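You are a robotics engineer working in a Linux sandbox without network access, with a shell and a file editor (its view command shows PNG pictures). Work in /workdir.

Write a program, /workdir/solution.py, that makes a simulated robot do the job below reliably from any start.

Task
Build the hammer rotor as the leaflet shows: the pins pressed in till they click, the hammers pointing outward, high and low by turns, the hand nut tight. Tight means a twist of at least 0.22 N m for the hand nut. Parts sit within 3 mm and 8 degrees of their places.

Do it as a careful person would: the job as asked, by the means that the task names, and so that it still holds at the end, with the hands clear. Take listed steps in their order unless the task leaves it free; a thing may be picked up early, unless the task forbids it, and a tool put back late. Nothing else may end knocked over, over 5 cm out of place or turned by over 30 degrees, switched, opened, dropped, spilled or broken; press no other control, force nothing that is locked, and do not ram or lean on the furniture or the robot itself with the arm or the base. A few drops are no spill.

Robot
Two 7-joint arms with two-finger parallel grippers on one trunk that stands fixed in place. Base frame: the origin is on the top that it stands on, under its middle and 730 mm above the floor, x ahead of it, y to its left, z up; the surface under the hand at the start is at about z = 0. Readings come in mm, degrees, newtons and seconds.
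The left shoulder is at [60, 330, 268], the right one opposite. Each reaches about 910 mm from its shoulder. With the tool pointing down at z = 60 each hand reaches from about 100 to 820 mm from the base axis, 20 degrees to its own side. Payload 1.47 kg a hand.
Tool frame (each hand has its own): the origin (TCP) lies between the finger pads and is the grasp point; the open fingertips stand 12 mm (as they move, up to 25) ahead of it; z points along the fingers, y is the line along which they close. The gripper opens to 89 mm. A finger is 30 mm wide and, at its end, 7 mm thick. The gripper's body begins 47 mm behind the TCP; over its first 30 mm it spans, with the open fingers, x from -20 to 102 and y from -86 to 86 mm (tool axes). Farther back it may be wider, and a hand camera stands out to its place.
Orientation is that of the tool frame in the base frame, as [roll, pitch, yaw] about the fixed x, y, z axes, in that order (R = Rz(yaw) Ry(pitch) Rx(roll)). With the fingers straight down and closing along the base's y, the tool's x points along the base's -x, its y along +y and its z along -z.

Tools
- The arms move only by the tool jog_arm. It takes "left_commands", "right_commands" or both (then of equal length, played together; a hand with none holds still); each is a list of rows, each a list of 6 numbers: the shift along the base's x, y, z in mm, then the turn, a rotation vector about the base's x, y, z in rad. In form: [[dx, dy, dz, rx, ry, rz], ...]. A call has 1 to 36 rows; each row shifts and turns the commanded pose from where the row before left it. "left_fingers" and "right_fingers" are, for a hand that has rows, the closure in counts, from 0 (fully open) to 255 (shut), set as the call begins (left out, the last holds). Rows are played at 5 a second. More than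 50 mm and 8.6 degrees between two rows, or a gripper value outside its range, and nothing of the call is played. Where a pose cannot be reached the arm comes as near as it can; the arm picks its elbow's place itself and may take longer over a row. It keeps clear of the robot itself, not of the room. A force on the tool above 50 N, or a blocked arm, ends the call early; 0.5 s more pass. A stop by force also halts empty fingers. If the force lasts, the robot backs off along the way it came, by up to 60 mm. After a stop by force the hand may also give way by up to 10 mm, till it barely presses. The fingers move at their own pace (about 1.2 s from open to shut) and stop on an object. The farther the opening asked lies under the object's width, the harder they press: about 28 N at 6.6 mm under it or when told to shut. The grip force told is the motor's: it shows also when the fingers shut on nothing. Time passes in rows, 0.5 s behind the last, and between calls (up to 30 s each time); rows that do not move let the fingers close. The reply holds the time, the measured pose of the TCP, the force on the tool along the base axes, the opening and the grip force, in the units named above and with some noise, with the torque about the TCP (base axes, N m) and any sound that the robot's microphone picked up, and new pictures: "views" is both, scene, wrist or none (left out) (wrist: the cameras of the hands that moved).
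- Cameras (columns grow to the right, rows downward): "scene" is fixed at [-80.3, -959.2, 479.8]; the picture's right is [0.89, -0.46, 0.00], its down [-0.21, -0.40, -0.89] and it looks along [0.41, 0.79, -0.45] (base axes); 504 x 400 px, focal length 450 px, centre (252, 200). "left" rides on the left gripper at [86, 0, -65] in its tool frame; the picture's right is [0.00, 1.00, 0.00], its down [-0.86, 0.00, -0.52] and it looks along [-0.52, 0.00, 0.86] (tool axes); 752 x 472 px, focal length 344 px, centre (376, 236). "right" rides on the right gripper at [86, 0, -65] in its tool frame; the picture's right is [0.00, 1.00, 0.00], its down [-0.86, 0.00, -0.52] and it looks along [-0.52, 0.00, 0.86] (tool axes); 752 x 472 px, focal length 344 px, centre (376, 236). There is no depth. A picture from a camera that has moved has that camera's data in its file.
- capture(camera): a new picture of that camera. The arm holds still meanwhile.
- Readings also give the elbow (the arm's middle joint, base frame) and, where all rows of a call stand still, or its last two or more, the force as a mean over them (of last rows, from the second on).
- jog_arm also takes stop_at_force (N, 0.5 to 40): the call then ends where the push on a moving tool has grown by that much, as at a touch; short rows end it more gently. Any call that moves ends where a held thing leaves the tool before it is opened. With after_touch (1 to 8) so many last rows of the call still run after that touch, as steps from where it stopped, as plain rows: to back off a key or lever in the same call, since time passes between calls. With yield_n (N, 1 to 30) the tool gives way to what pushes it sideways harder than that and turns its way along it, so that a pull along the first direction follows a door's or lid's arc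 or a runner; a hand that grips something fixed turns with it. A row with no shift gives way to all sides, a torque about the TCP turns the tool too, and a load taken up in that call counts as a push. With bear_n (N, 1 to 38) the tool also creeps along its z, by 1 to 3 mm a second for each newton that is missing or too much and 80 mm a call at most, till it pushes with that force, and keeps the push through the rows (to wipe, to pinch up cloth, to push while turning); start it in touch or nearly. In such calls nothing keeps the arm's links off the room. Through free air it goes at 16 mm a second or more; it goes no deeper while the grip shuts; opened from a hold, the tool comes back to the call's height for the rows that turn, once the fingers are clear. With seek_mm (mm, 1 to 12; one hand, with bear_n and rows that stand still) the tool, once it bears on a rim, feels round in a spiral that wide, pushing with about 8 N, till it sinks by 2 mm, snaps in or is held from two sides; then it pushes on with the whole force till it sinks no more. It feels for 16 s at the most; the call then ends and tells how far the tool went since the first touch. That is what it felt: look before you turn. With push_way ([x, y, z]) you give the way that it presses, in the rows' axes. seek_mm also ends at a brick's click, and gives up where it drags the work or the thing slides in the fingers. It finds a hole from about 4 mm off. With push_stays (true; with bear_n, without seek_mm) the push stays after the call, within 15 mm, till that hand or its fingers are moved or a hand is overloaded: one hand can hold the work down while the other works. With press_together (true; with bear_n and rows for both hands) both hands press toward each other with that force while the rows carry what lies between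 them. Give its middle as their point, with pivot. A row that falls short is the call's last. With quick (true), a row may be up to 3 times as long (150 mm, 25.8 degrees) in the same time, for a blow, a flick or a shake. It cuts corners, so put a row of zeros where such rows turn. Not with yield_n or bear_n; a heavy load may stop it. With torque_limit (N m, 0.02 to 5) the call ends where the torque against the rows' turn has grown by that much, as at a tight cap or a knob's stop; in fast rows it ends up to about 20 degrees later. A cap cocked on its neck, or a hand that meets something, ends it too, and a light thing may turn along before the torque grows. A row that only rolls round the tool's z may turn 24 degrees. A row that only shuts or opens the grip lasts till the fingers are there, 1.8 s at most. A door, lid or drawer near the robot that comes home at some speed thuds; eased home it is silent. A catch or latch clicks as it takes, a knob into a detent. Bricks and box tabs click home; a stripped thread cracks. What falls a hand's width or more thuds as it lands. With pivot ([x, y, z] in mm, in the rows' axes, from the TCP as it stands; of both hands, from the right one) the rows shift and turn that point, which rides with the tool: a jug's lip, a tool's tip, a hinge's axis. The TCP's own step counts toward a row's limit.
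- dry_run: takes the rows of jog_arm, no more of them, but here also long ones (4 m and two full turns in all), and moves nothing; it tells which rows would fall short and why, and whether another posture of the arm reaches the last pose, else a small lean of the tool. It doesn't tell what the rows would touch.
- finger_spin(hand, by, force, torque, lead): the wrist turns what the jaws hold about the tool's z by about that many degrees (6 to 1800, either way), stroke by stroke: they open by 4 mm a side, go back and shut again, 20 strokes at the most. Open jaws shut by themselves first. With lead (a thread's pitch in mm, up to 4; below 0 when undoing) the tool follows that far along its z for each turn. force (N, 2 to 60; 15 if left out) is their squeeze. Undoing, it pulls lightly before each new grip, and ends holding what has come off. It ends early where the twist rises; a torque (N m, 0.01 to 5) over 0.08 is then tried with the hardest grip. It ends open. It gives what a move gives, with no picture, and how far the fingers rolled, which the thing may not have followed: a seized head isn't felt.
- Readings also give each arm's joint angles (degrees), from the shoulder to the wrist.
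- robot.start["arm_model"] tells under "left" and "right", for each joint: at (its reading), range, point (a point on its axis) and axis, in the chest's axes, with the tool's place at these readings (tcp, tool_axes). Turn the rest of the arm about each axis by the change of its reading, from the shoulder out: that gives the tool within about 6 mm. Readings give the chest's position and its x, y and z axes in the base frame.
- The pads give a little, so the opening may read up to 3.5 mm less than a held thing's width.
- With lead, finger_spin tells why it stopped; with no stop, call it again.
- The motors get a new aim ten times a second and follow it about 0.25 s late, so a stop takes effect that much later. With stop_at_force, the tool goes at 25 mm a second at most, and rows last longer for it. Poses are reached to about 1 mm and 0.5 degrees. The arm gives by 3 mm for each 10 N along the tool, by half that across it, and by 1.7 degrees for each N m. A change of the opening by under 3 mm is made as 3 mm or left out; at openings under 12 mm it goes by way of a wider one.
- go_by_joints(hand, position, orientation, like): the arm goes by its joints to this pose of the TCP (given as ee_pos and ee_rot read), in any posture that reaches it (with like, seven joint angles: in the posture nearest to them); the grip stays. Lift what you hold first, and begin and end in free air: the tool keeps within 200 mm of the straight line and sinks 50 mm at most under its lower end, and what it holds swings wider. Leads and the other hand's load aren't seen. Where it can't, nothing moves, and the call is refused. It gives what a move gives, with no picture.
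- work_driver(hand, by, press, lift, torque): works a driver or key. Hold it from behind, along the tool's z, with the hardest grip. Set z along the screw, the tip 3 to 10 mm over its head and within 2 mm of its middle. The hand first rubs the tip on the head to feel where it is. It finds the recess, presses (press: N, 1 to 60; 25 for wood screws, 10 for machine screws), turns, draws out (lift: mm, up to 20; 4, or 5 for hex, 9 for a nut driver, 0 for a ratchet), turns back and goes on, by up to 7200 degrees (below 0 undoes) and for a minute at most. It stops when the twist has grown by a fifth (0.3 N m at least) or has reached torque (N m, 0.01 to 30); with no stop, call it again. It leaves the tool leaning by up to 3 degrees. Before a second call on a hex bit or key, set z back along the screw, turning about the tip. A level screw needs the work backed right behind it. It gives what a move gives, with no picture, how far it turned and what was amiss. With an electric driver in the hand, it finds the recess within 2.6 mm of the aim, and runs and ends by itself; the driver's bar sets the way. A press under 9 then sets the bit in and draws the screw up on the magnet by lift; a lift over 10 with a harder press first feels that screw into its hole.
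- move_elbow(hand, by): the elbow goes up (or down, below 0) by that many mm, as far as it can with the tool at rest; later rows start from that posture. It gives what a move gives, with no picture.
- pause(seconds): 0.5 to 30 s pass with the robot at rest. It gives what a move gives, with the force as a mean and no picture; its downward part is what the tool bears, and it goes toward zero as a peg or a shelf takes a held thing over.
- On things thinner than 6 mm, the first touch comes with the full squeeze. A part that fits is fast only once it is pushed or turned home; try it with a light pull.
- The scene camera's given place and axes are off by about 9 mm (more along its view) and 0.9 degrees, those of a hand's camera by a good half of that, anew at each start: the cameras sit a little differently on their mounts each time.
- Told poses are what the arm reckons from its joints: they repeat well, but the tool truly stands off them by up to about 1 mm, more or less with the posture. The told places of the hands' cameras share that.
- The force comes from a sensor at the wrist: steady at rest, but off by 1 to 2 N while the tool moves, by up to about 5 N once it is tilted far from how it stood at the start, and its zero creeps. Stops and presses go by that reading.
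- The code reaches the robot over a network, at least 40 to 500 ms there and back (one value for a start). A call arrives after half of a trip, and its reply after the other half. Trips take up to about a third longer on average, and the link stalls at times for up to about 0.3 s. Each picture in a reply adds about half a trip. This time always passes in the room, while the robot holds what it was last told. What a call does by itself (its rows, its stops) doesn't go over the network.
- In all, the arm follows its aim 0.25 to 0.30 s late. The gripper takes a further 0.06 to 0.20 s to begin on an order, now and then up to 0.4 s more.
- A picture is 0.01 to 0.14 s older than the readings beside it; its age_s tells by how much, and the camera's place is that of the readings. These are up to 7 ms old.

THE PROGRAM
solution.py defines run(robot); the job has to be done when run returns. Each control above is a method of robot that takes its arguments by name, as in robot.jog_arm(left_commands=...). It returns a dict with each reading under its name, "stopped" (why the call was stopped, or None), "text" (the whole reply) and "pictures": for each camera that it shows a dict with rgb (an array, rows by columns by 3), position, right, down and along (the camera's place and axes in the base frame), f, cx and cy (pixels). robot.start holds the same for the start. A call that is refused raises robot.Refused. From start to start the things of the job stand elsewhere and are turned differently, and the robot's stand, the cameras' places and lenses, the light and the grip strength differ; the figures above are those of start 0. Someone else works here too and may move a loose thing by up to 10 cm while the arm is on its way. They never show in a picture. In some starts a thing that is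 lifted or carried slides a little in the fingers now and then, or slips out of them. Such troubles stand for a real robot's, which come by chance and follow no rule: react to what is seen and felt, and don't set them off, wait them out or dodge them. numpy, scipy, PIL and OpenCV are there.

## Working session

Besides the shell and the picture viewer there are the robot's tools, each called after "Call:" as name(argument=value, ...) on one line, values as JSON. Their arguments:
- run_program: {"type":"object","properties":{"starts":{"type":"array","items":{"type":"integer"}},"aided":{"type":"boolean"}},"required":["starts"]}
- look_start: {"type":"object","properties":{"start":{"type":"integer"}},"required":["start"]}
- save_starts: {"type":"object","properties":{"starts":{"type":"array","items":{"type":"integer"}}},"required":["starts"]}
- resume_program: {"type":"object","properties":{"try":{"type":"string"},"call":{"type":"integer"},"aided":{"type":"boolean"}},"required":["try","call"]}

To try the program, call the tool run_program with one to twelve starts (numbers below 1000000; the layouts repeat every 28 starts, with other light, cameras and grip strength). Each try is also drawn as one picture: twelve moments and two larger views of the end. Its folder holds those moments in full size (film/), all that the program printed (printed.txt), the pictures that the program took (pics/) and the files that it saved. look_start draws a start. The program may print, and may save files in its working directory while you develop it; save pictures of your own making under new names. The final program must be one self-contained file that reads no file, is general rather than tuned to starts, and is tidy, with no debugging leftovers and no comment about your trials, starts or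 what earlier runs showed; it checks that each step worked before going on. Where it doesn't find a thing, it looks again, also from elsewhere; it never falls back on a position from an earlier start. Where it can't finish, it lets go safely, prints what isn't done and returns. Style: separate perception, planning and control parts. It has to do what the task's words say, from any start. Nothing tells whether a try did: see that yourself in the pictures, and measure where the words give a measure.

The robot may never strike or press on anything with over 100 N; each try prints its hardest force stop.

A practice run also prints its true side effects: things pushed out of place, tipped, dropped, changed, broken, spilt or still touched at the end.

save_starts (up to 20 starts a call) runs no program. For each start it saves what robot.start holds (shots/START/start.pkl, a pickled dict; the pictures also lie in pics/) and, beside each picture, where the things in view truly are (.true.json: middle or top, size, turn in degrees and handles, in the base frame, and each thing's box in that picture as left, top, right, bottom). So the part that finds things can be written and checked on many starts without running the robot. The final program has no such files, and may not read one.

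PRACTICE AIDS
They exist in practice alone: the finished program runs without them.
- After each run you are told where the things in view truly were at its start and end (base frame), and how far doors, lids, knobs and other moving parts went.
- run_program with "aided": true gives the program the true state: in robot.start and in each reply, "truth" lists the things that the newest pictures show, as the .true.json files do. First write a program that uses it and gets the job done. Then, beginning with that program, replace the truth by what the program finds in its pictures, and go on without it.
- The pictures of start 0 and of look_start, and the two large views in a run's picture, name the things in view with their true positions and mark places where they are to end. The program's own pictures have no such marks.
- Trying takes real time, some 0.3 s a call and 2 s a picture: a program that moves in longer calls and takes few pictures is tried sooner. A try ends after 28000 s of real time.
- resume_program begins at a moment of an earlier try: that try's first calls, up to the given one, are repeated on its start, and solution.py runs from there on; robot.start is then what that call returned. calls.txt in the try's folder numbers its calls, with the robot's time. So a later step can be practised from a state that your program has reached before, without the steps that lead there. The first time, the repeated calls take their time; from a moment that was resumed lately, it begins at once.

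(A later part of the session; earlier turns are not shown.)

```bash
cd /workdir && ls && wc -l src/*.py && cat src/00_head.py src/10_geometry.py src/15_shapes.py
```

```text
base.py
data.py
dev.py
ed.py
kin.py
mont.py
pics
runs
shots
solution.py
src
start0
t1.py
t2.py
t3.py
t4.py
t5.py
t6.py
tab.py
v
   15 src/00_head.py
  288 src/10_geometry.py
   75 src/15_shapes.py
  244 src/20_perception.py
  266 src/25_find.py
  457 src/30_planning.py
   96 src/40_control.py
 1441 total
"""Builds the hammer rotor of the leaflet with two arms.

Order of work: pins, lower spacers, hammers, upper spacers, disc, washer, hand nut.
The file has five parts: geometry, perception, planning, control and the job itself.
Lengths are in mm, forces in N and angles in degrees, rotation vectors in rad.
"""
import itertools
import math
from dataclasses import dataclass, field, replace
from functools import cache, cached_property

import cv2
import numpy as np
from scipy.spatial.transform import Rotation

# ======================================================================================
# Geometry: frames, solids and the shapes of the things
# ======================================================================================

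UP = np.array([0.0, 0.0, 1.0])
FINGERS_DOWN = np.diag([-1.0, 1.0, -1.0])


def turn(rotvec):
    """Rotation matrix of a rotation vector."""
    return cv2.Rodrigues(np.asarray(rotvec, float).reshape(3, 1))[0]


def rotvec_of(matrix):
    return Rotation.from_matrix(matrix).as_rotvec()


def about_x(angle):
    return turn([math.radians(angle), 0, 0])


def about_y(angle):
    return turn([0, math.radians(angle), 0])


def about_z(angle):
    return turn([0, 0, math.radians(angle)])


def length(vector):
    return float(np.linalg.norm(vector))


def unit(vector):
    return np.asarray(vector, float) / max(length(vector), 1e-12)


def heading(vector):
    return math.degrees(math.atan2(vector[1], vector[0]))


def level(angle):
    """Horizontal unit vector with that heading."""
    return np.array([math.cos(math.radians(angle)), math.sin(math.radians(angle)), 0.0])


def wrap(angle, period=360.0):
    return (angle + period / 2) % period - period / 2


def swing(a, b):
    """Rotation vector of the shortest turn from direction a to direction b."""
    axis = np.cross(a, b)
    return unit(axis) * math.atan2(length(axis), a @ b)


@dataclass(frozen=True, eq=False)
class Pose:
    p: np.ndarray
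    R: np.ndarray

    def __matmul__(self, other):
        return Pose(self.p + self.R @ other.p, self.R @ other.R)

    def inverse(self):
        return Pose(-self.R.T @ self.p, self.R.T)

    def out(self, points):
        """From this frame to its parent."""
        return np.asarray(points, float) @ self.R.T + self.p

    def into(self, points):
        """From the parent to this frame."""
        return (np.asarray(points, float) - self.p) @ self.R

    def shifted(self, shift):
        return Pose(self.p + shift, self.R)

    def raised(self, dz):
        return self.shifted(dz * UP)

    def at_height(self, z):
        return self.raised(z - self.p[2])

    def twisted(self, twist):
        """Shifted by twist[:3] and turned about its own origin by twist[3:]."""
        return Pose(self.p + twist[:3], turn(twist[3:]) @ self.R)

    @property
    def yaw(self):
        return heading(self.R[:, 0])

    @property
    def tilt(self):
        return math.degrees(math.acos(min(1.0, abs(self.R[2, 2]))))


def upright(x, y, z, yaw=0.0):
    return Pose(np.array([x, y, z], float), about_z(yaw))


def circle(radius, count):
    """Points of a level circle about the origin, with their outward normals and tangents."""
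    angle = (np.arange(count) + 0.5) * 2 * np.pi / count
    normal = np.stack([np.cos(angle), np.sin(angle), np.zeros(count)], 1)
    return radius * normal, normal, np.cross(UP, normal)


def slab_span(start, step, low, high):
    """Range of t in which start + t * step lies between low and high."""
    step = np.where(np.abs(step) < 1e-9, 1e-9, step)
    a, b = (low - start) / step, (high - start) / step
    return np.minimum(a, b), np.maximum(a, b)


class Cylinder:
    """Solid cylinder along z; rims tells whether its lower and upper rim show (None: no edge shows)."""

    def __init__(self, radius, z0, z1, x=0.0, y=0.0, rims=(True, True)):
        self.radius, self.z0, self.z1, self.rims = radius, z0, z1, rims
        self.foot = np.array([x, y, 0.0])
        self.rim = circle(radius, int(12 + 1.6 * radius))
        self.heights = np.linspace(z0, z1, int((z1 - z0) / 2.5) + 2)[1:-1, None] * UP

    def edges(self, eye):
        """Yields (points, tangents) of the edges that face the eye."""
        if self.rims is None:
            return
        points, normal, tangent = self.rim
        offset = eye - self.foot
        facing = normal @ offset > self.radius
        for shown, z, cap in zip(self.rims, (self.z0, self.z1), (eye[2] < self.z0, eye[2] > self.z1)):
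            if shown:
                keep = facing | cap
                yield points[keep] + self.foot + z * UP, tangent[keep]
        distance = math.hypot(offset[0], offset[1])
        if distance > 1.5 * self.radius:
            spread = math.degrees(math.acos(self.radius / distance))
            for side in (-spread, spread):
                line = self.foot + self.radius * level(heading(offset) + side) + self.heights
                yield line, np.broadcast_to(UP, line.shape)

    def hides(self, points, eye, slack=0.5):
        start, step = points - self.foot, eye - points
        a = step[:, 0] ** 2 + step[:, 1] ** 2 + 1e-9
        b = start[:, 0] * step[:, 0] + start[:, 1] * step[:, 1]
        c = start[:, 0] ** 2 + start[:, 1] ** 2 - (self.radius - slack) ** 2
        root = np.sqrt(np.maximum(b * b - a * c, 0))
        enter, leave = slab_span(start[:, 2], step[:, 2], self.z0 + slack, self.z1 - slack)
        return np.maximum(np.maximum(enter, (-b - root) / a), 0) < np.minimum(np.minimum(leave, (root - b) / a), 1)

    def distance(self, points):
        radial = np.hypot(points[..., 0] - self.foot[0], points[..., 1] - self.foot[1]) - self.radius
        axial = np.maximum(self.z0 - points[..., 2], points[..., 2] - self.z1)
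        return np.hypot(np.maximum(radial, 0), np.maximum(axial, 0)) + np.minimum(np.maximum(radial, axial), 0)

    def surface(self):
        heights = np.linspace(self.z0, self.z1, int((self.z1 - self.z0) / 12) + 2)
        return np.vstack([self.rim[0][::3] + self.foot + z * UP for z in heights])


class Block:
    """Solid box between two corners."""

    def __init__(self, low, high):
        self.low, self.high = np.array(low, float), np.array(high, float)
        self.lines = []
        for along in range(3):
            across = [k for k in range(3) if k != along]
            count = min(int((self.high[along] - self.low[along]) / 2.5), 60)
            for sides in itertools.product((0, 1), repeat=2):
                line = np.zeros((count + 2, 3))
                line[:, along] = np.linspace(self.low[along], self.high[along], count + 2)
                for k, side in zip(across, sides):
                    line[:, k] = self.high[k] if side else self.low[k]
                self.lines.append((along, across, sides, line))

    def edges(self, eye):
        """Yields the level edges that face the eye; upright ones are short and rounded."""
        seen = (eye < self.low, eye > self.high)
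        for along, across, sides, line in self.lines:
            if along != 2 and any(seen[side][k] for k, side in zip(across, sides)):
                yield line[1:-1], np.broadcast_to(np.eye(3)[along], line[1:-1].shape)

    def hides(self, points, eye, slack=0.5):
        enter, leave = slab_span(points, eye - points, self.low + slack, self.high - slack)
        return np.maximum(enter.max(1), 0) < np.minimum(leave.min(1), 1)

    def distance(self, points):
        beyond = np.maximum(self.low - points, points - self.high)
        return np.linalg.norm(np.maximum(beyond, 0), axis=-1) + np.minimum(beyond.max(-1), 0)

    def surface(self):
        return np.vstack([np.vstack([line[::3], line[-1:]]) for *_, line in self.lines])


class Ring:
    """Circular edge in a face that looks up (facing 1) or down (-1), such as the mouth of a bore."""

    def __init__(self, radius, z, facing=1, x=0.0, y=0.0):
        self.radius, self.facing = radius, facing
        self.centre = np.array([x, y, z], float)
        points, _, self.tangent = circle(radius, int(12 + 1.6 * radius))
        self.points = points + self.centre

    def edges(self, eye):
        if unit(eye - self.centre)[2] * self.facing > 0.2:
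            yield self.points, self.tangent


class Shape:
    """Solids and rings of one kind of thing, in its own frame."""

    def __init__(self, name, solids, rings=()):
        self.name, self.solids, self.rings = name, list(solids), list(rings)
        self.surface = np.vstack([solid.surface() for solid in self.solids])
        self.bottom, self.top = self.surface[:, 2].min(), self.surface[:, 2].max()
        self.extent = np.linalg.norm(self.surface, axis=1).max()

    def hides(self, points, eye):
        return np.any([solid.hides(points, eye) for solid in self.solids], axis=0)

    def edges(self, eye):
        pieces = [piece for item in self.solids + self.rings for piece in item.edges(eye)]
        if not pieces:
            return np.zeros((0, 3)), np.zeros((0, 3))
        points, tangents = (np.vstack(column) for column in zip(*pieces))
        keep = ~self.hides(points, eye) if len(self.solids) > 1 else slice(None)
        return points[keep], tangents[keep]

    def distance(self, points):
        return np.min([solid.distance(points) for solid in self.solids], axis=0)


@dataclass(eq=False)
class Thing:
    shape: Shape
    pose: Pose

    def distance(self, points):
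        return self.shape.distance(self.pose.into(points))

    def surface(self):
        return self.pose.out(self.shape.surface)

    def hides(self, points, eye):
        return self.shape.hides(self.pose.into(points), self.pose.into(eye))


class Group:
    """Things that keep their places to each other; serves as one shape."""

    def __init__(self, name, members):
        self.name, self.members = name, list(members)
        self.surface = np.vstack([member.surface() for member in self.members])
        self.extent = np.linalg.norm(self.surface, axis=1).max()

    def hides(self, points, eye):
        return np.any([member.hides(points, eye) for member in self.members], axis=0)

    def edges(self, eye):
        points, tangents = [], []
        for member in self.members:
            local, tangent = member.shape.edges(member.pose.into(eye))
            points.append(member.pose.out(local))
            tangents.append(tangent @ member.pose.R.T)
        points, tangents = np.vstack(points), np.vstack(tangents)
        keep = ~self.hides(points, eye)
        return points[keep], tangents[keep]

    def distance(self, points):
        return np.min([member.distance(points) for member in self.members], axis=0)


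def gap(thing, others, far=20.0):
    """Least distance between a thing and the others, up to far."""
    points, least = thing.surface(), far
    middle = (points.min(0) + points.max(0)) / 2
    radius = np.linalg.norm(points - middle, axis=1).max()
    for other in others:
        reach = other.shape.extent + far
        if length(other.pose.p - middle) > reach + radius or thing.distance(other.pose.p) > reach:
            continue
        near = points[np.linalg.norm(points - other.pose.p, axis=1) < reach]
        least = min(least, thing.distance(other.surface()).min(), other.distance(near).min(initial=far))
    return least


def mouths(radius, half_height, x=0.0):
    return [Ring(radius, side * half_height, side, x) for side in (1, -1)]


PIN_CIRCLE = 42.0
FLANGE_TOP = 18.0
BOSS_TOP = 67.0
SHAFT_TOP = 106.6
BOARD_TOP = 8.0
RAIL_TOP = 15.0
HAMMER_HOLE = 18.0
HOLES = [PIN_CIRCLE * level(90 * k) for k in range(4)]
SOCKET_PLACES = [(84.0, y) for y in (-84.0, -28.0, 28.0, 84.0)]

# The hub and the boards have their origin on the table, the loose parts in their middle.
HUB = Shape("rotor hub",
            [Cylinder(55, 0, FLANGE_TOP, rims=(False, True)), Cylinder(15, FLANGE_TOP, BOSS_TOP),
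             Cylinder(5, BOSS_TOP, SHAFT_TOP, rims=(False, False))],
            [Ring(6.0, FLANGE_TOP, 1, x, y) for x, y, _ in HOLES] + [Ring(3.8, SHAFT_TOP)])
FLANGE = Shape("flange", HUB.solids[:1])
PIN = Shape("pin", [Cylinder(4.9, -32.8, 32.8), Cylinder(3.3, -35, 35, rims=None)], mouths(3.3, 35))
LONG = Shape("long spacer", [Cylinder(9.75, -14.6, 14.6), Cylinder(9, -15, 15, rims=None)], mouths(5.4, 14.6))
SHORT = Shape("short spacer", [Cylinder(9.75, -4.6, 4.6), Cylinder(9, -5, 5, rims=None)], mouths(5.4, 4.6))
HAMMER = Shape("hammer", [Block((-29, -11, -4), (29, 11, 4))],
               mouths(5.8, 4, HAMMER_HOLE) + mouths(5.8, 4, -HAMMER_HOLE))
DISC = Shape("rotor disc", [Cylinder(17.7, -2, 12), Cylinder(55, -12, -2)],
             [Ring(5.5, 12)] + [Ring(6.7, -2, 1, x, y) for x, y, _ in HOLES])
WASHER = Shape("washer", [Cylinder(16.8, -2, 2)], mouths(5.6, 2))
NUT = Shape("hand nut", [Cylinder(19.9, -3, 8), Cylinder(13, -8, -3, rims=None)], [Ring(5.1, 8)])
PART_COUNTS = {DISC: 1, HAMMER: 4, WASHER: 1, NUT: 1, PIN: 4, SHORT: 4, LONG: 4}

BOARD = Shape("board", [Block((-148, -118, 0), (148, 118, BOARD_TOP))])
SOCKETS = Shape("sockets", [Cylinder(10.5, BOARD_TOP, 23.8, x, y) for x, y in SOCKET_PLACES],
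                [Ring(6.1, 23.8, 1, x, y) for x, y in SOCKET_PLACES])
RAILS = Shape("rails", [Block((x - 3, -108, BOARD_TOP), (x + 3, 108, RAIL_TOP)) for x in (-107.5, -72.5)])
PEDESTAL = Shape("pedestal", [Cylinder(12, BOARD_TOP, RAIL_TOP, 20, -70)])

# The leaflet's x runs up its face from the middle of its foot; the stand lies behind that face.
LEAFLET_WIDTH, LEAFLET_SLOPE = 414.0, 61.0
SHEET = Shape("sheet", [Block((0, -LEAFLET_WIDTH / 2, -1), (308, LEAFLET_WIDTH / 2, 0))])
LEAFLET = Shape("leaflet", [Block((0, -LEAFLET_WIDTH / 2, -180), (310, LEAFLET_WIDTH / 2, 0))])

ARM_FOOT = Shape("arm foot", [Cylinder(65, 0, 16), Cylinder(50, 16, 170), Cylinder(72, 170, 330)])
TRUNK = Shape("trunk", [Cylinder(58, 0, 130), Cylinder(35, 130, 600, x=-20)])
HAND_CAMERA = np.array([86.0, 0.0, -65.0])
PAD_HALF_WIDTH = 15.5
WIDEST = 89.0


def fingertip(opening):
    """How far the fingertips stand ahead of the TCP at that opening."""
    return float(np.interp(opening, [0, 8, 19, 33, 47, 68, 89], [24.6, 25.0, 25.2, 24.7, 23.3, 19.4, 12.6]))


def finger_shape(opening, margin=0.0):
    tip, inner = fingertip(opening), opening / 2
    solids = []
    for side in (1, -1):
        for half_width, thickness, back, front in ((PAD_HALF_WIDTH, 7, tip - 60, tip), (11, 15, tip - 75, tip - 8)):
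            y0, y1 = sorted((side * inner, side * (inner + thickness)))
            solids.append(Block(np.array([-half_width, y0, back]) - margin, np.array([half_width, y1, front]) + margin))
    return Shape("fingers", solids)


@cache
def gripper_shape(opening):
    """Fingers, knuckles, body, camera and its bracket, in the tool frame."""
    knuckle, root = 54 + 0.4 * opening, fingertip(opening) - 40
    return Shape("gripper", finger_shape(opening).solids + [
        Block((-16, -opening / 2 - 22, root - 14), (16, opening / 2 + 22, root)),
        Block((-16, -knuckle, -90), (16, knuckle, root - 14)),
        Block((-29, -56, -80), (29, 56, -47)), Block((-39, -56, -200), (39, 56, -80)),
        Block((68, -17, -95), (110, 17, -52)), Block((29, -7, -130), (85, 7, -80))])
```

```bash
cd /workdir && cat src/20_perception.py
```

```text
# ======================================================================================
# Perception: cameras, fitting shapes to the edges in pictures, finding things
# ======================================================================================

def edge_directions(image, grain=None):
    """Doubled-angle gradient directions, near 1 long on edges and near 0 on grain; and that grain."""
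    gx = cv2.Sobel(image, cv2.CV_32F, 1, 0, scale=1 / 8)
    gy = cv2.Sobel(image, cv2.CV_32F, 0, 1, scale=1 / 8)
    xx, yy, xy = (cv2.transform(product, np.ones((1, 3))) for product in (gx * gx, gy * gy, gx * gy))
    grain = grain or max(math.sqrt(np.percentile((xx + yy)[::3, ::3], 35)), 0.004)
    norm = xx + yy + (2.5 * grain) ** 2
    return cv2.merge([(xx - yy) / norm, 2 * xy / norm]), grain


class Mount:
    """How a hand camera truly differs from its told place: a shift and a turn in its own axes."""

    def __init__(self):
        self.error = upright(0, 0, 0)
        self.known = False


class View:
    """One picture of a hand camera, with the pose and the opening of that hand."""

    def __init__(self, picture, mount, tool, opening):
        self.told = Pose(np.array(picture["position"], float), Rotation.from_matrix(
            np.column_stack([picture["right"], picture["down"], picture["along"]])).as_matrix())
        self.focal, self.centre = picture["f"], np.array([picture["cx"], picture["cy"]]) - 0.5
        self.mount, self.tool, self.opening = mount, tool, opening
        self.fingers = Thing(finger_shape(opening), tool)
        self.rgb = np.asarray(picture["rgb"])[..., :3]
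        self.size = np.array(self.rgb.shape[1::-1])
        logs = np.log(cv2.GaussianBlur(self.rgb.astype(np.float32), (0, 0), 0.8) + 25)
        red, green, blue = cv2.split(logs)
        self.tones = cv2.merge([(red + green + blue) / 3, (red - blue) * 0.7, (green - (red + blue) / 2) * 0.7])
        self.direction, self.grain = edge_directions(self.tones)

    @property
    def camera(self):
        return self.told @ self.mount.error

    def project(self, points):
        local = self.camera.into(points)
        return self.centre + self.focal * local[..., :2] / np.maximum(local[..., 2:], 1.0)

    def ray(self, pixels):
        """Directions in the base frame in which those pixels look."""
        plane = (np.asarray(pixels, float) - self.centre) / self.focal
        return np.concatenate([plane, np.ones_like(plane[..., :1])], -1) @ self.camera.R.T

    def on_level(self, pixels, z):
        """Points at height z that those pixels show."""
        ray, eye = self.ray(pixels), self.camera.p
        return eye + ray * ((z - eye[2]) / np.minimum(ray[..., 2:], -1e-3))

    def inside(self, pixels, border=3):
        return np.all((pixels >= border) & (pixels < self.size - 1 - border), axis=-1)

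    def silhouette(self, thing):
        """Mask of the pixels that the thing covers."""
        mask = np.zeros(self.rgb.shape[:2], np.uint8)
        for solid in thing.shape.solids:
            points = thing.pose.out(solid.surface())
            points = points[self.camera.into(points)[:, 2] > 10]
            if len(points) > 2:
                cv2.fillConvexPoly(mask, cv2.convexHull(self.project(points).round().astype(np.int32)), 1)
        return mask > 0

    def free_of_fingers(self):
        return ~self.silhouette(Thing(finger_shape(self.opening, 2.5 if self.mount.known else 9), self.tool))

    @cached_property
    def colours(self):
        """Lightness, warmth and greenness as logarithms, with the table top at zero."""
        red, green, blue = cv2.split(np.log(cv2.GaussianBlur(self.rgb.astype(np.float32), (0, 0), 1.0) + 4))
        colours = cv2.merge([(red + green + blue) / 3, red - blue, green - (red + blue) / 2])
        seen = colours[::3, ::3][self.free_of_fingers()[::3, ::3]]
        seen = seen[seen[:, 0] > np.median(seen[:, 0]) - 0.6]
        low, high = np.percentile(seen[:, 1], [72, 92])
        return colours - np.median(seen[(seen[:, 1] >= low) & (seen[:, 1] <= high)], 0)

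    def outline(self, shape, pose, blockers=()):
        """Visible edge points of a shape: in its own frame, as pixels, and their normals in the picture."""
        eye = self.camera.p
        local, tangent = shape.edges(pose.into(eye))
        points = pose.out(local)
        pixels, ahead = self.project(np.stack([points, pose.out(local + 0.5 * tangent)]))
        keep = self.inside(pixels)
        sight = pose.p - eye
        for other in (self.fingers, *blockers):
            along = np.clip((other.pose.p - eye) @ sight / (sight @ sight), 0, 1)
            if keep.any() and length(eye + along * sight - other.pose.p) < other.shape.extent + shape.extent:
                keep &= ~other.hides(points, eye)
        step = (ahead - pixels)[keep]
        normals = step[:, ::-1] * [1, -1] / np.maximum(np.linalg.norm(step, axis=1, keepdims=True), 1e-9)
        return local[keep], pixels[keep], normals


def sample(image, pixels):
    """Bilinear samples of an image at a two-dimensional array of pixels."""
    return cv2.remap(image, pixels.astype(np.float32), None, cv2.INTER_LINEAR, borderMode=cv2.BORDER_REPLICATE)


def agreement(view, pixels, normals):
    """From -1 to 1: how well the picture's edges at those pixels run across those normals."""
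    double = np.stack([normals[:, 0] ** 2 - normals[:, 1] ** 2, 2 * normals[:, 0] * normals[:, 1]], 1)
    return (sample(view.direction, pixels) * double).sum(-1)


@dataclass
class Matches:
    """Edge points of a shape and where one view shows them."""
    view: View
    local: np.ndarray
    normals: np.ndarray
    found: np.ndarray
    weights: np.ndarray

    def misses(self, pose):
        return ((self.view.project(pose.out(self.local)) - self.found) * self.normals).sum(1)


def match(view, shape, pose, reach, blockers=()):
    """Looks for an edge within reach pixels of each visible edge point of the shape."""
    local, pixels, normals = view.outline(shape, pose, blockers)
    if len(local) < 6:
        return None
    offsets = np.arange(-reach - 1, reach + 1.01, 0.5)
    profile = sample(view.tones, pixels[:, None] + offsets[:, None] * normals[:, None])
    slope = np.linalg.norm(profile[:, 2:] - profile[:, :-2], axis=2)
    left, middle, right, offsets = slope[:, :-2], slope[:, 1:-1], slope[:, 2:], offsets[2:-2]
    aligned = np.maximum(agreement(view, pixels + offsets[:, None, None] * normals, normals).T, 0)
    merit = ((middle >= left) & (middle > right)) * np.sqrt(middle) * aligned * np.exp(-(offsets / reach) ** 2)
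    best = (np.arange(len(local)), merit.argmax(1))
    bend = np.minimum(left[best] - 2 * middle[best] + right[best], -1e-9)
    offset = offsets[best[1]] + np.clip(0.25 * (left[best] - right[best]) / bend, -0.3, 0.3)
    return Matches(view, local, normals, pixels + offset[:, None] * normals, aligned[best] * (merit[best] > 0))


def solve(misses, weights, start, scale, rounds=3):
    """Robust Gauss-Newton fit; the unknowns are scaled to a prior of mean 0 and spread 1."""
    x = np.array(start, float)
    for _ in range(rounds):
        miss = misses(x)
        slopes = np.stack([(misses(x + step) - miss) / 1e-3 for step in 1e-3 * np.eye(len(x))], 1)
        trust = weights / (1 + (miss / scale) ** 2) ** 2
        x -= np.linalg.solve(slopes.T @ (slopes * trust[:, None]) + np.eye(len(x)), slopes.T @ (trust * miss) + x)
    return x


def freedom(shift=(0, 0, 0), tilt=(0, 0, 0), axes=np.eye(3)):
    """The ways in which a fit may move a shape: the spreads along and about the given axes."""
    basis = np.kron(np.eye(2), axes) * np.concatenate([shift, np.radians(tilt)])
    return basis[:, np.any(basis != 0, axis=0)]


@dataclass
class Fit:
    pose: Pose
    quality: float = 0.0
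    points: int = 0


def judge(views, shape, pose, blockers=()):
    """Quality, from 0 to 1, with which the views show the shape at that pose."""
    matches = [m for view in views if (m := match(view, shape, pose, 2.0, blockers))]
    if not matches:
        return Fit(pose)
    hits = np.concatenate([m.weights * np.exp(-0.5 * (m.misses(pose) / 0.9) ** 2) for m in matches])
    return Fit(pose, float(hits.mean()), len(hits))


def refine(views, shape, start, basis, blockers=(), reaches=(4, 2.5, 1.5)):
    """Moves the shape, as far as the basis allows, until its edges lie on those in the views."""
    x = np.zeros(basis.shape[1])
    for reach in reaches:
        matches = [m for view in views if (m := match(view, shape, start.twisted(basis @ x), reach, blockers))]
        if not matches:
            return Fit(start)

        def misses(x, matches=matches):
            pose = start.twisted(basis @ x)
            return np.concatenate([m.misses(pose) for m in matches])

        x = solve(misses, np.concatenate([m.weights for m in matches]), x, 0.8 * reach)
    return judge(views, shape, start.twisted(basis @ x), blockers)


def grid(radius, step, first=(1, 0, 0), second=(0, 1, 0)):
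    """Shifts that fill a disc in the plane of two directions."""
    ticks = step * np.arange(-int(radius / step), int(radius / step) + 1)
    a, b = (part.ravel() for part in np.meshgrid(ticks, ticks))
    keep = np.hypot(a, b) <= radius
    return np.outer(a[keep], first) + np.outer(b[keep], second)


def slide(views, shape, pose, shifts, blockers=()):
    """Tries the shape at each of the shifts; returns the best score and its pose."""
    total, count = np.zeros(len(shifts)), 0
    for view in views:
        local, _, normals = view.outline(shape, pose, blockers)
        thin = len(local) // 120 + 1
        if len(local) >= 6:
            pixels = view.project(pose.out(local[::thin]) + shifts[:, None])
            total += (agreement(view, pixels, normals[::thin]) * view.inside(pixels)).sum(1)
            count += pixels.shape[1]
    best = total.argmax()
    return total[best] / (count + 10), pose.shifted(shifts[best])


def hub_in_view(view, guess, radius=24):
    """The hub as one view shows it, left free to make up for the errors of that camera's mount."""
    _, pose = max((slide([view], HUB, guess.raised(dz), grid(radius, 1.2)) for dz in (-10, -5, 0, 5, 10)),
                  key=lambda tried: tried[0])
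    return refine([view], HUB, pose, freedom((10, 10, 10), (2, 2, 5)), reaches=(6, 4, 2.5, 1.5))


def calibrate(views, guess):
    """Sets the mount of one camera from its views of the bare hub; returns the hub's pose or None."""
    mount = views[0].mount
    fits = [hub_in_view(view, guess) for view in views]
    if min(fit.quality for fit in fits) < 0.45:
        return None
    matches = [match(view, HUB, fit.pose, 1.5) for view, fit in zip(views, fits)]
    weights = np.concatenate([m.weights for m in matches])
    before, mount_basis, hub_basis = mount.error, freedom((8, 8, 8), (1, 1, 1)), freedom((20, 20, 0), (0, 0, 10))

    def misses(x):
        mount.error, hub = before.twisted(mount_basis @ x[:6]), guess.twisted(hub_basis @ x[6:9])
        return np.concatenate([m.misses(hub.shifted(0.05 * play)) for m, play in zip(matches, x[9:].reshape(-1, 3))])

    x = np.zeros(9 + 3 * len(views))
    for scale in (40, 4, 1.2):
        x = solve(misses, weights, x, scale)
    misses(x)
    hub = guess.twisted(hub_basis @ x[6:9])
    if max(np.median(np.abs(m.misses(hub))) for m in matches) > 1.2:
        mount.error = before
        return None
    mount.known = True
    return hub
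```

```bash
cd /workdir && cat src/25_find.py
```

```text
FLAT = freedom((4, 4, 0), (0, 0, 5))
FREE = freedom((4, 4, 4), (15, 15, 15))


def correlate(image, kernel):
    return cv2.filter2D(image.astype(np.float32), -1, kernel.astype(np.float32), borderType=cv2.BORDER_CONSTANT)


class Survey:
    """Several views, laid over each other on a rectangle of the table."""

    def __init__(self, views, low, high):
        self.views, self.low, self.high = views, np.array(low, float), np.array(high, float)
        self.free = [view.free_of_fingers().astype(np.float32) for view in views]
        self.edge_maps = {}

    def cells(self, step, z):
        x, y = np.meshgrid(*(np.arange(a, b, step) for a, b in zip(self.low, self.high)), indexing="ij")
        return np.stack([x, y, np.full_like(x, z)], -1)

    def layers(self, step, z, image_of):
        """Yields each view with its image as seen from above at height z, and where that is valid."""
        rows, columns = self.cells(step, z).shape[:2]
        for view, free in zip(self.views, self.free):
            camera = view.camera
            lens = np.array([[view.focal, 0, view.centre[0]], [0, view.focal, view.centre[1]], [0, 0, 1]])
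            warp = lens @ camera.R.T @ np.column_stack([(0, step, 0), (step, 0, 0), (*self.low, z) - camera.p])
            image, valid = (cv2.warpPerspective(source, warp, (columns, rows), flags=cv2.INTER_LINEAR | cv2.WARP_INVERSE_MAP)
                            for source in (image_of(view), free))
            ahead = np.add.outer(warp[2, 1] * np.arange(rows), warp[2, 0] * np.arange(columns)) + warp[2, 2] > 0
            yield view, image, cv2.erode(((valid > 0.99) & ahead).astype(np.uint8), np.ones((3, 3))) > 0

    @cached_property
    def colour_layers(self):
        return np.stack([np.where(valid[..., None], image, np.nan)
                         for _, image, valid in self.layers(2, BOARD_TOP, lambda view: view.colours)])

    @cached_property
    def colours(self):
        """The median colour of each 2 mm cell; NaN where no view shows it."""
        count = np.isfinite(self.colour_layers).sum(0, keepdims=True)
        ranked = np.sort(self.colour_layers, 0)
        return sum(np.take_along_axis(ranked, np.maximum(rank, 0), 0)[0] for rank in ((count - 1) // 2, count // 2)) / 2

    @staticmethod
    def is_table(colours):
        return (np.abs(colours[..., 1]) < 0.09) & (np.abs(colours[..., 2]) < 0.06) & (colours[..., 0] > -0.9)

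    def is_bare(self, point, radius):
        """Whether nothing but table top shows round that point."""
        near = np.linalg.norm(self.cells(2, 0)[..., :2] - point[:2], axis=-1) < radius
        return self.is_table(self.colours)[near].sum() > 0.97 * math.pi * radius ** 2 / 4

    @cached_property
    def table_outline(self):
        table = cv2.morphologyEx(self.is_table(self.colours).astype(np.uint8), cv2.MORPH_OPEN, np.ones((9, 9)))
        return cv2.convexHull((self.low + 2 * np.argwhere(table | (not table.any()))).astype(np.float32))

    def is_on_table(self, point):
        return cv2.pointPolygonTest(self.table_outline, (float(point[0]), float(point[1])), True) > -60

    def edge_map(self, z):
        """Mean edge direction of the views at height z, in 1.25 mm cells."""
        if z not in self.edge_maps:
            total = count = 0
            for view, image, valid in self.layers(1.25, z, lambda view: view.tones):
                total = total + edge_directions(image, view.grain)[0] * valid[..., None]
                count = count + valid
            self.edge_maps[z] = total / (count + 0.5)[..., None]
        return self.edge_maps[z]

    def peaks(self, scores, step, count, apart):
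        """Yields (score, layer, position) of the highest peaks in a stack of score maps."""
        best, layer = scores.max(0), scores.argmax(0)
        for _ in range(count):
            cell = np.unravel_index(best.argmax(), best.shape)
            yield best[cell], layer[cell], self.low + step * np.array(cell)
            cv2.circle(best, (int(cell[1]), int(cell[0])), int(apart / step), -1.0, -1)

    def outline_peaks(self, shape, rest, yaws, count):
        """Poses at which the edges that the shape shows from above are found best."""
        local, tangents = shape.edges(rest.into(rest.p + 1e5 * UP))
        heights = rest.out(local)[:, 2]
        z = round(float(np.sort(heights)[len(heights) // 2]))
        keep, half = np.abs(heights - z) < 2, int(shape.extent / 1.25) + 2
        scores = []
        for yaw in yaws:
            R = about_z(yaw) @ rest.R
            cells = tuple(((local[keep] @ R.T)[:, :2] / 1.25 + half).round().astype(int).T)
            tx, ty, _ = (tangents[keep] @ R.T).T
            kernels = np.zeros((2, 2 * half + 1, 2 * half + 1))
            np.add.at(kernels[0], cells, (tx * tx - ty * ty) / len(tx))
            np.add.at(kernels[1], cells, -2 * tx * ty / len(tx))
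            scores.append(sum(correlate(self.edge_map(z)[..., k], kernels[k]) for k in (0, 1)))
        return [Pose(np.array([*place, rest.p[2]]), about_z(yaws[layer]) @ rest.R)
                for score, layer, place in self.peaks(np.stack(scores), 1.25, count, 20) if score > 0.2]

    def colour_spots(self, shape):
        """Middles of the patches that have the colour of a brass or black spacer or of the red nut."""
        light, warm, green = cv2.split(np.nan_to_num(self.colours))
        if shape is LONG:
            around = cv2.medianBlur(np.clip(160 + 50 * light, 0, 255).astype(np.uint8), 31) / 50 - 3.2
            likeness = np.clip((around - light - 0.25) / 0.9, 0, 1) * (warm < 0.08)
        else:
            likeness = np.clip((warm - 0.1) / 0.3, 0, 1) * ((green < -0.2) if shape is NUT else (green > -0.15))
        likeness = cv2.GaussianBlur(likeness.astype(np.float32), (0, 0), shape.solids[0].radius / 3)
        likeness *= likeness >= cv2.dilate(likeness, np.ones((5, 5)))
        return [place for score, _, place in self.peaks(likeness[None], 2, 60, 14) if score > 0.15]

    def best_rectangle(self, regions, yaws, count, apart):
        """Poses at which each (mask, x0, x1, y0, y1) of the regions is filled best by its mask."""
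        half = int(max(math.hypot(max(map(abs, r[1:3])), max(map(abs, r[3:]))) for r in regions) / 4) + 1
        ticks = 4.0 * np.arange(-half, half + 1)
        cells = np.stack([*np.meshgrid(ticks, ticks, indexing="ij"), np.zeros((len(ticks),) * 2)], -1)
        scores = []
        for yaw in yaws:
            x, y, _ = np.moveaxis(cells @ about_z(yaw), -1, 0)
            score = 1
            for mask, x0, x1, y0, y1 in regions:
                kernel = (x >= x0) & (x <= x1) & (y >= y0) & (y <= y1)
                score = score * correlate(mask[::2, ::2], kernel / kernel.sum())
            scores.append(score)
        return [(score, upright(*place, 0, yaws[layer]))
                for score, layer, place in self.peaks(np.stack(scores), 4, count, apart)]

    def views_of(self, point, blockers=(), most=5):
        """The nearest views in which the point is in plain sight."""
        seeing = []
        for view, free in zip(self.views, self.free):
            pixel, eye = view.project(point), view.camera.p
            if (view.inside(pixel, 12) and free[int(pixel[1]), int(pixel[0])]
                    and not any(thing.hides([point], eye)[0] for thing in blockers if thing.shape is LEAFLET)):
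                seeing.append(view)
        return sorted(seeing, key=lambda view: length(view.camera.p - point))[:most]


def find_hub(survey):
    """Rough pose of the bare hub from single views, so that the cameras need not be calibrated."""
    sightings = []
    for view in survey.views:
        middle = view.on_level(view.centre, 0)[:2]
        alone = Survey([view], middle - 400, middle + 400)
        for spot in alone.outline_peaks(FLANGE, upright(0, 0, 0), [0], 2):
            _, pose = max((slide([view], HUB, spot @ upright(0, 0, 0, yaw), grid(3, 1)) for yaw in range(0, 90, 3)),
                          key=lambda tried: tried[0])
            hub = hub_in_view(view, pose, 10)
            disc = refine([view], DISC, hub.pose @ upright(0, 0, FLANGE_TOP + 2), FLAT, reaches=(2,))
            if hub.points > 200 and hub.quality > max(0.5, disc.quality + 0.04):
                sightings.append(hub)
        if len(sightings) >= 3:
            break
    if not sightings:
        return None
    best = max(sightings, key=lambda fit: fit.quality).pose
    return upright(*best.p[:2], 0, best.yaw)


def find_boards(survey):
    """The two grey boards with their sockets, rails and pedestal."""
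    unseen = 0.4 * np.isnan(survey.colours[..., 0])
    grey, table = (survey.colours[..., 1] < -0.18) + unseen, survey.is_table(survey.colours) + unseen
    x, y = BOARD.solids[0].high[:2]
    regions = [(grey, -x, x, -y, y)] * 2 + [(table, x, x + 16, -y, y), (table, -x - 16, -x, -y, y),
                                            (table, -x, x, y, y + 16), (table, -x, x, -y - 16, -y)]
    things = []
    for score, pose in survey.best_rectangle(regions, range(0, 180, 3), 2, 200):
        if score < 0.08:
            continue
        views = survey.views_of(pose.p, most=6)
        pose = refine(views, BOARD, pose, FLAT, reaches=(7, 4, 2.5, 1.5)).pose
        shape, pose = max(itertools.product((SOCKETS, RAILS), (pose, pose @ upright(0, 0, 0, 180))),
                          key=lambda choice: judge(views, *choice).quality)
        things += [Thing(BOARD, pose), Thing(shape, pose)] + [Thing(PEDESTAL, pose)] * (shape is RAILS)
    return things


def find_leaflet(survey):
    """The leaflet's stand: a straight foot with table before it and at both its ends."""
    shows_table = survey.is_table(survey.colour_layers)
    table = shows_table.any(0)
    paper = (survey.colours[..., 1] < -0.08) & ~table
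    w = LEAFLET_WIDTH / 2
    regions = [(paper, 4, 40, -w, -w / 3), (paper, 4, 40, -w / 3, w / 3), (paper, 4, 40, w / 3, w),
               (table, -20, 4, -w, w), (table, 4, 40, w, w + 28), (table, 4, 40, -w - 28, -w)]
    (score, foot), = survey.best_rectangle(regions, range(0, 360, 3), 1, 1)
    if score < 0.15:
        return []
    face = Pose(foot.p, foot.R @ about_y(-LEAFLET_SLOPE))
    return [Thing(LEAFLET, refine(survey.views, SHEET, face, FLAT, reaches=(8, 4, 2)).pose)]


def support_height(point, fixtures):
    """Height of the table or board under a point."""
    on_board = any(thing.distance(np.array([point[0], point[1], 4.0])) < 0 for thing in fixtures if thing.shape is BOARD)
    return BOARD_TOP * on_board


def resting_poses(shape, place, fixtures):
    """The ways in which a round part may rest about there: on end, on its side, leaning on a board's edge."""
    ring = np.array([*place, 0]) + 20 * circle(1, 24)[0]
    heights = np.array([support_height(point, fixtures) for point in ring])
    for z in set(heights):
        yield upright(*place, z - shape.bottom)
        for yaw in range(0, 360 if shape is NUT else 180, 15):
            yield Pose(np.array([*place, z + shape.solids[0].radius]), about_z(yaw) @ about_y(90))
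    if len(set(heights)) > 1:
        downhill = heading((heights.mean() - heights) @ ring)
        for tilt, z in {SHORT: ((26, 9.3), (38, 10)), LONG: ((-72, 15),), NUT: ((18, 13),)}[shape]:
            yield Pose(np.array([*place, z]), about_z(downhill) @ about_y(tilt))


def settle(views, shape, pose, blockers):
    """Fits a part freely, and sets it level on its support if it stands so."""
    fit = refine(views, shape, pose, FREE, blockers, (3, 2, 1.5))
    foot = fit.pose.p[2] + shape.bottom
    support = min((0.0, BOARD_TOP, RAIL_TOP), key=lambda z: abs(z - foot))
    if fit.pose.tilt < 14 and abs(support - foot) < 3:
        flat = refine(views, shape, upright(*fit.pose.p[:2], support - shape.bottom, fit.pose.yaw),
                      FLAT, blockers, (2, 1.5))
        if flat.quality > fit.quality - 0.05:
            return flat
    return fit


def first_guesses(survey, shape, fixtures, thorough):
    """Yields groups of poses; each group holds the ways in which one part may lie at one place."""
    if shape in (SHORT, LONG, NUT):
        for place in survey.colour_spots(shape):
            yield list(resting_poses(shape, place, fixtures))
        return
    if shape is PIN:
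        for rack in (thing for thing in fixtures if thing.shape is SOCKETS):
            yield from ([rack.pose @ upright(x, y, BOARD_TOP - PIN.bottom)] for x, y in SOCKET_PLACES)
    usual = {DISC: [BOARD_TOP], HAMMER: [RAIL_TOP], WASHER: [RAIL_TOP], PIN: []}[shape]
    yaws = {DISC: range(0, 90, 5), HAMMER: range(0, 180, 5), WASHER: [0], PIN: range(0, 180, 4)}[shape]
    for z in {0.0, BOARD_TOP, *usual} if thorough else usual:
        rest = Pose((z + 5) * UP, about_y(90)) if shape is PIN else upright(0, 0, z - shape.bottom)
        yield from ([pose] for pose in survey.outline_peaks(shape, rest, yaws, PART_COUNTS[shape] + 3))


def overlaps(thing, others):
    """Whether the thing would stick deep in one of the others."""
    points = np.vstack([thing.surface(), thing.pose.p])
    return any(other.distance(points).min() < -3.0 or thing.distance(other.pose.p) < -1.0
               for other in others if not (thing.shape is PIN and other.shape is SOCKETS))


def find_parts(survey, shape, fixtures, others, wanted, thorough=False):
    """Up to so many parts of one shape that the survey shows, apart from the things already known."""
    blockers, fits = fixtures + others, []
    for poses in first_guesses(survey, shape, fixtures, thorough):
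        views = survey.views_of(poses[0].p, fixtures)
        if len(views) < 2 or not survey.is_on_table(poses[0].p) or any(
                other.distance(poses[0].p + 5 * UP) < 0 for other in blockers if other.shape is not SOCKETS):
            continue
        shifts = grid(10 if len(poses) > 1 else 3, 1.25)
        tried = sorted((slide(views, shape, pose, shifts) for pose in poses), key=lambda result: -result[0])
        fits += [settle(views, shape, pose, blockers) for score, pose in tried[:3] if score > 0.2]
    found = []
    for fit in sorted(fits, key=lambda fit: -fit.quality * fit.points / (fit.points + 20)):
        part = Thing(shape, fit.pose); part.q = fit.quality
        if len(found) < wanted and fit.quality > 0.3 and fit.points > 50 and not overlaps(part, blockers + found):
            found.append(part)
    return found
```

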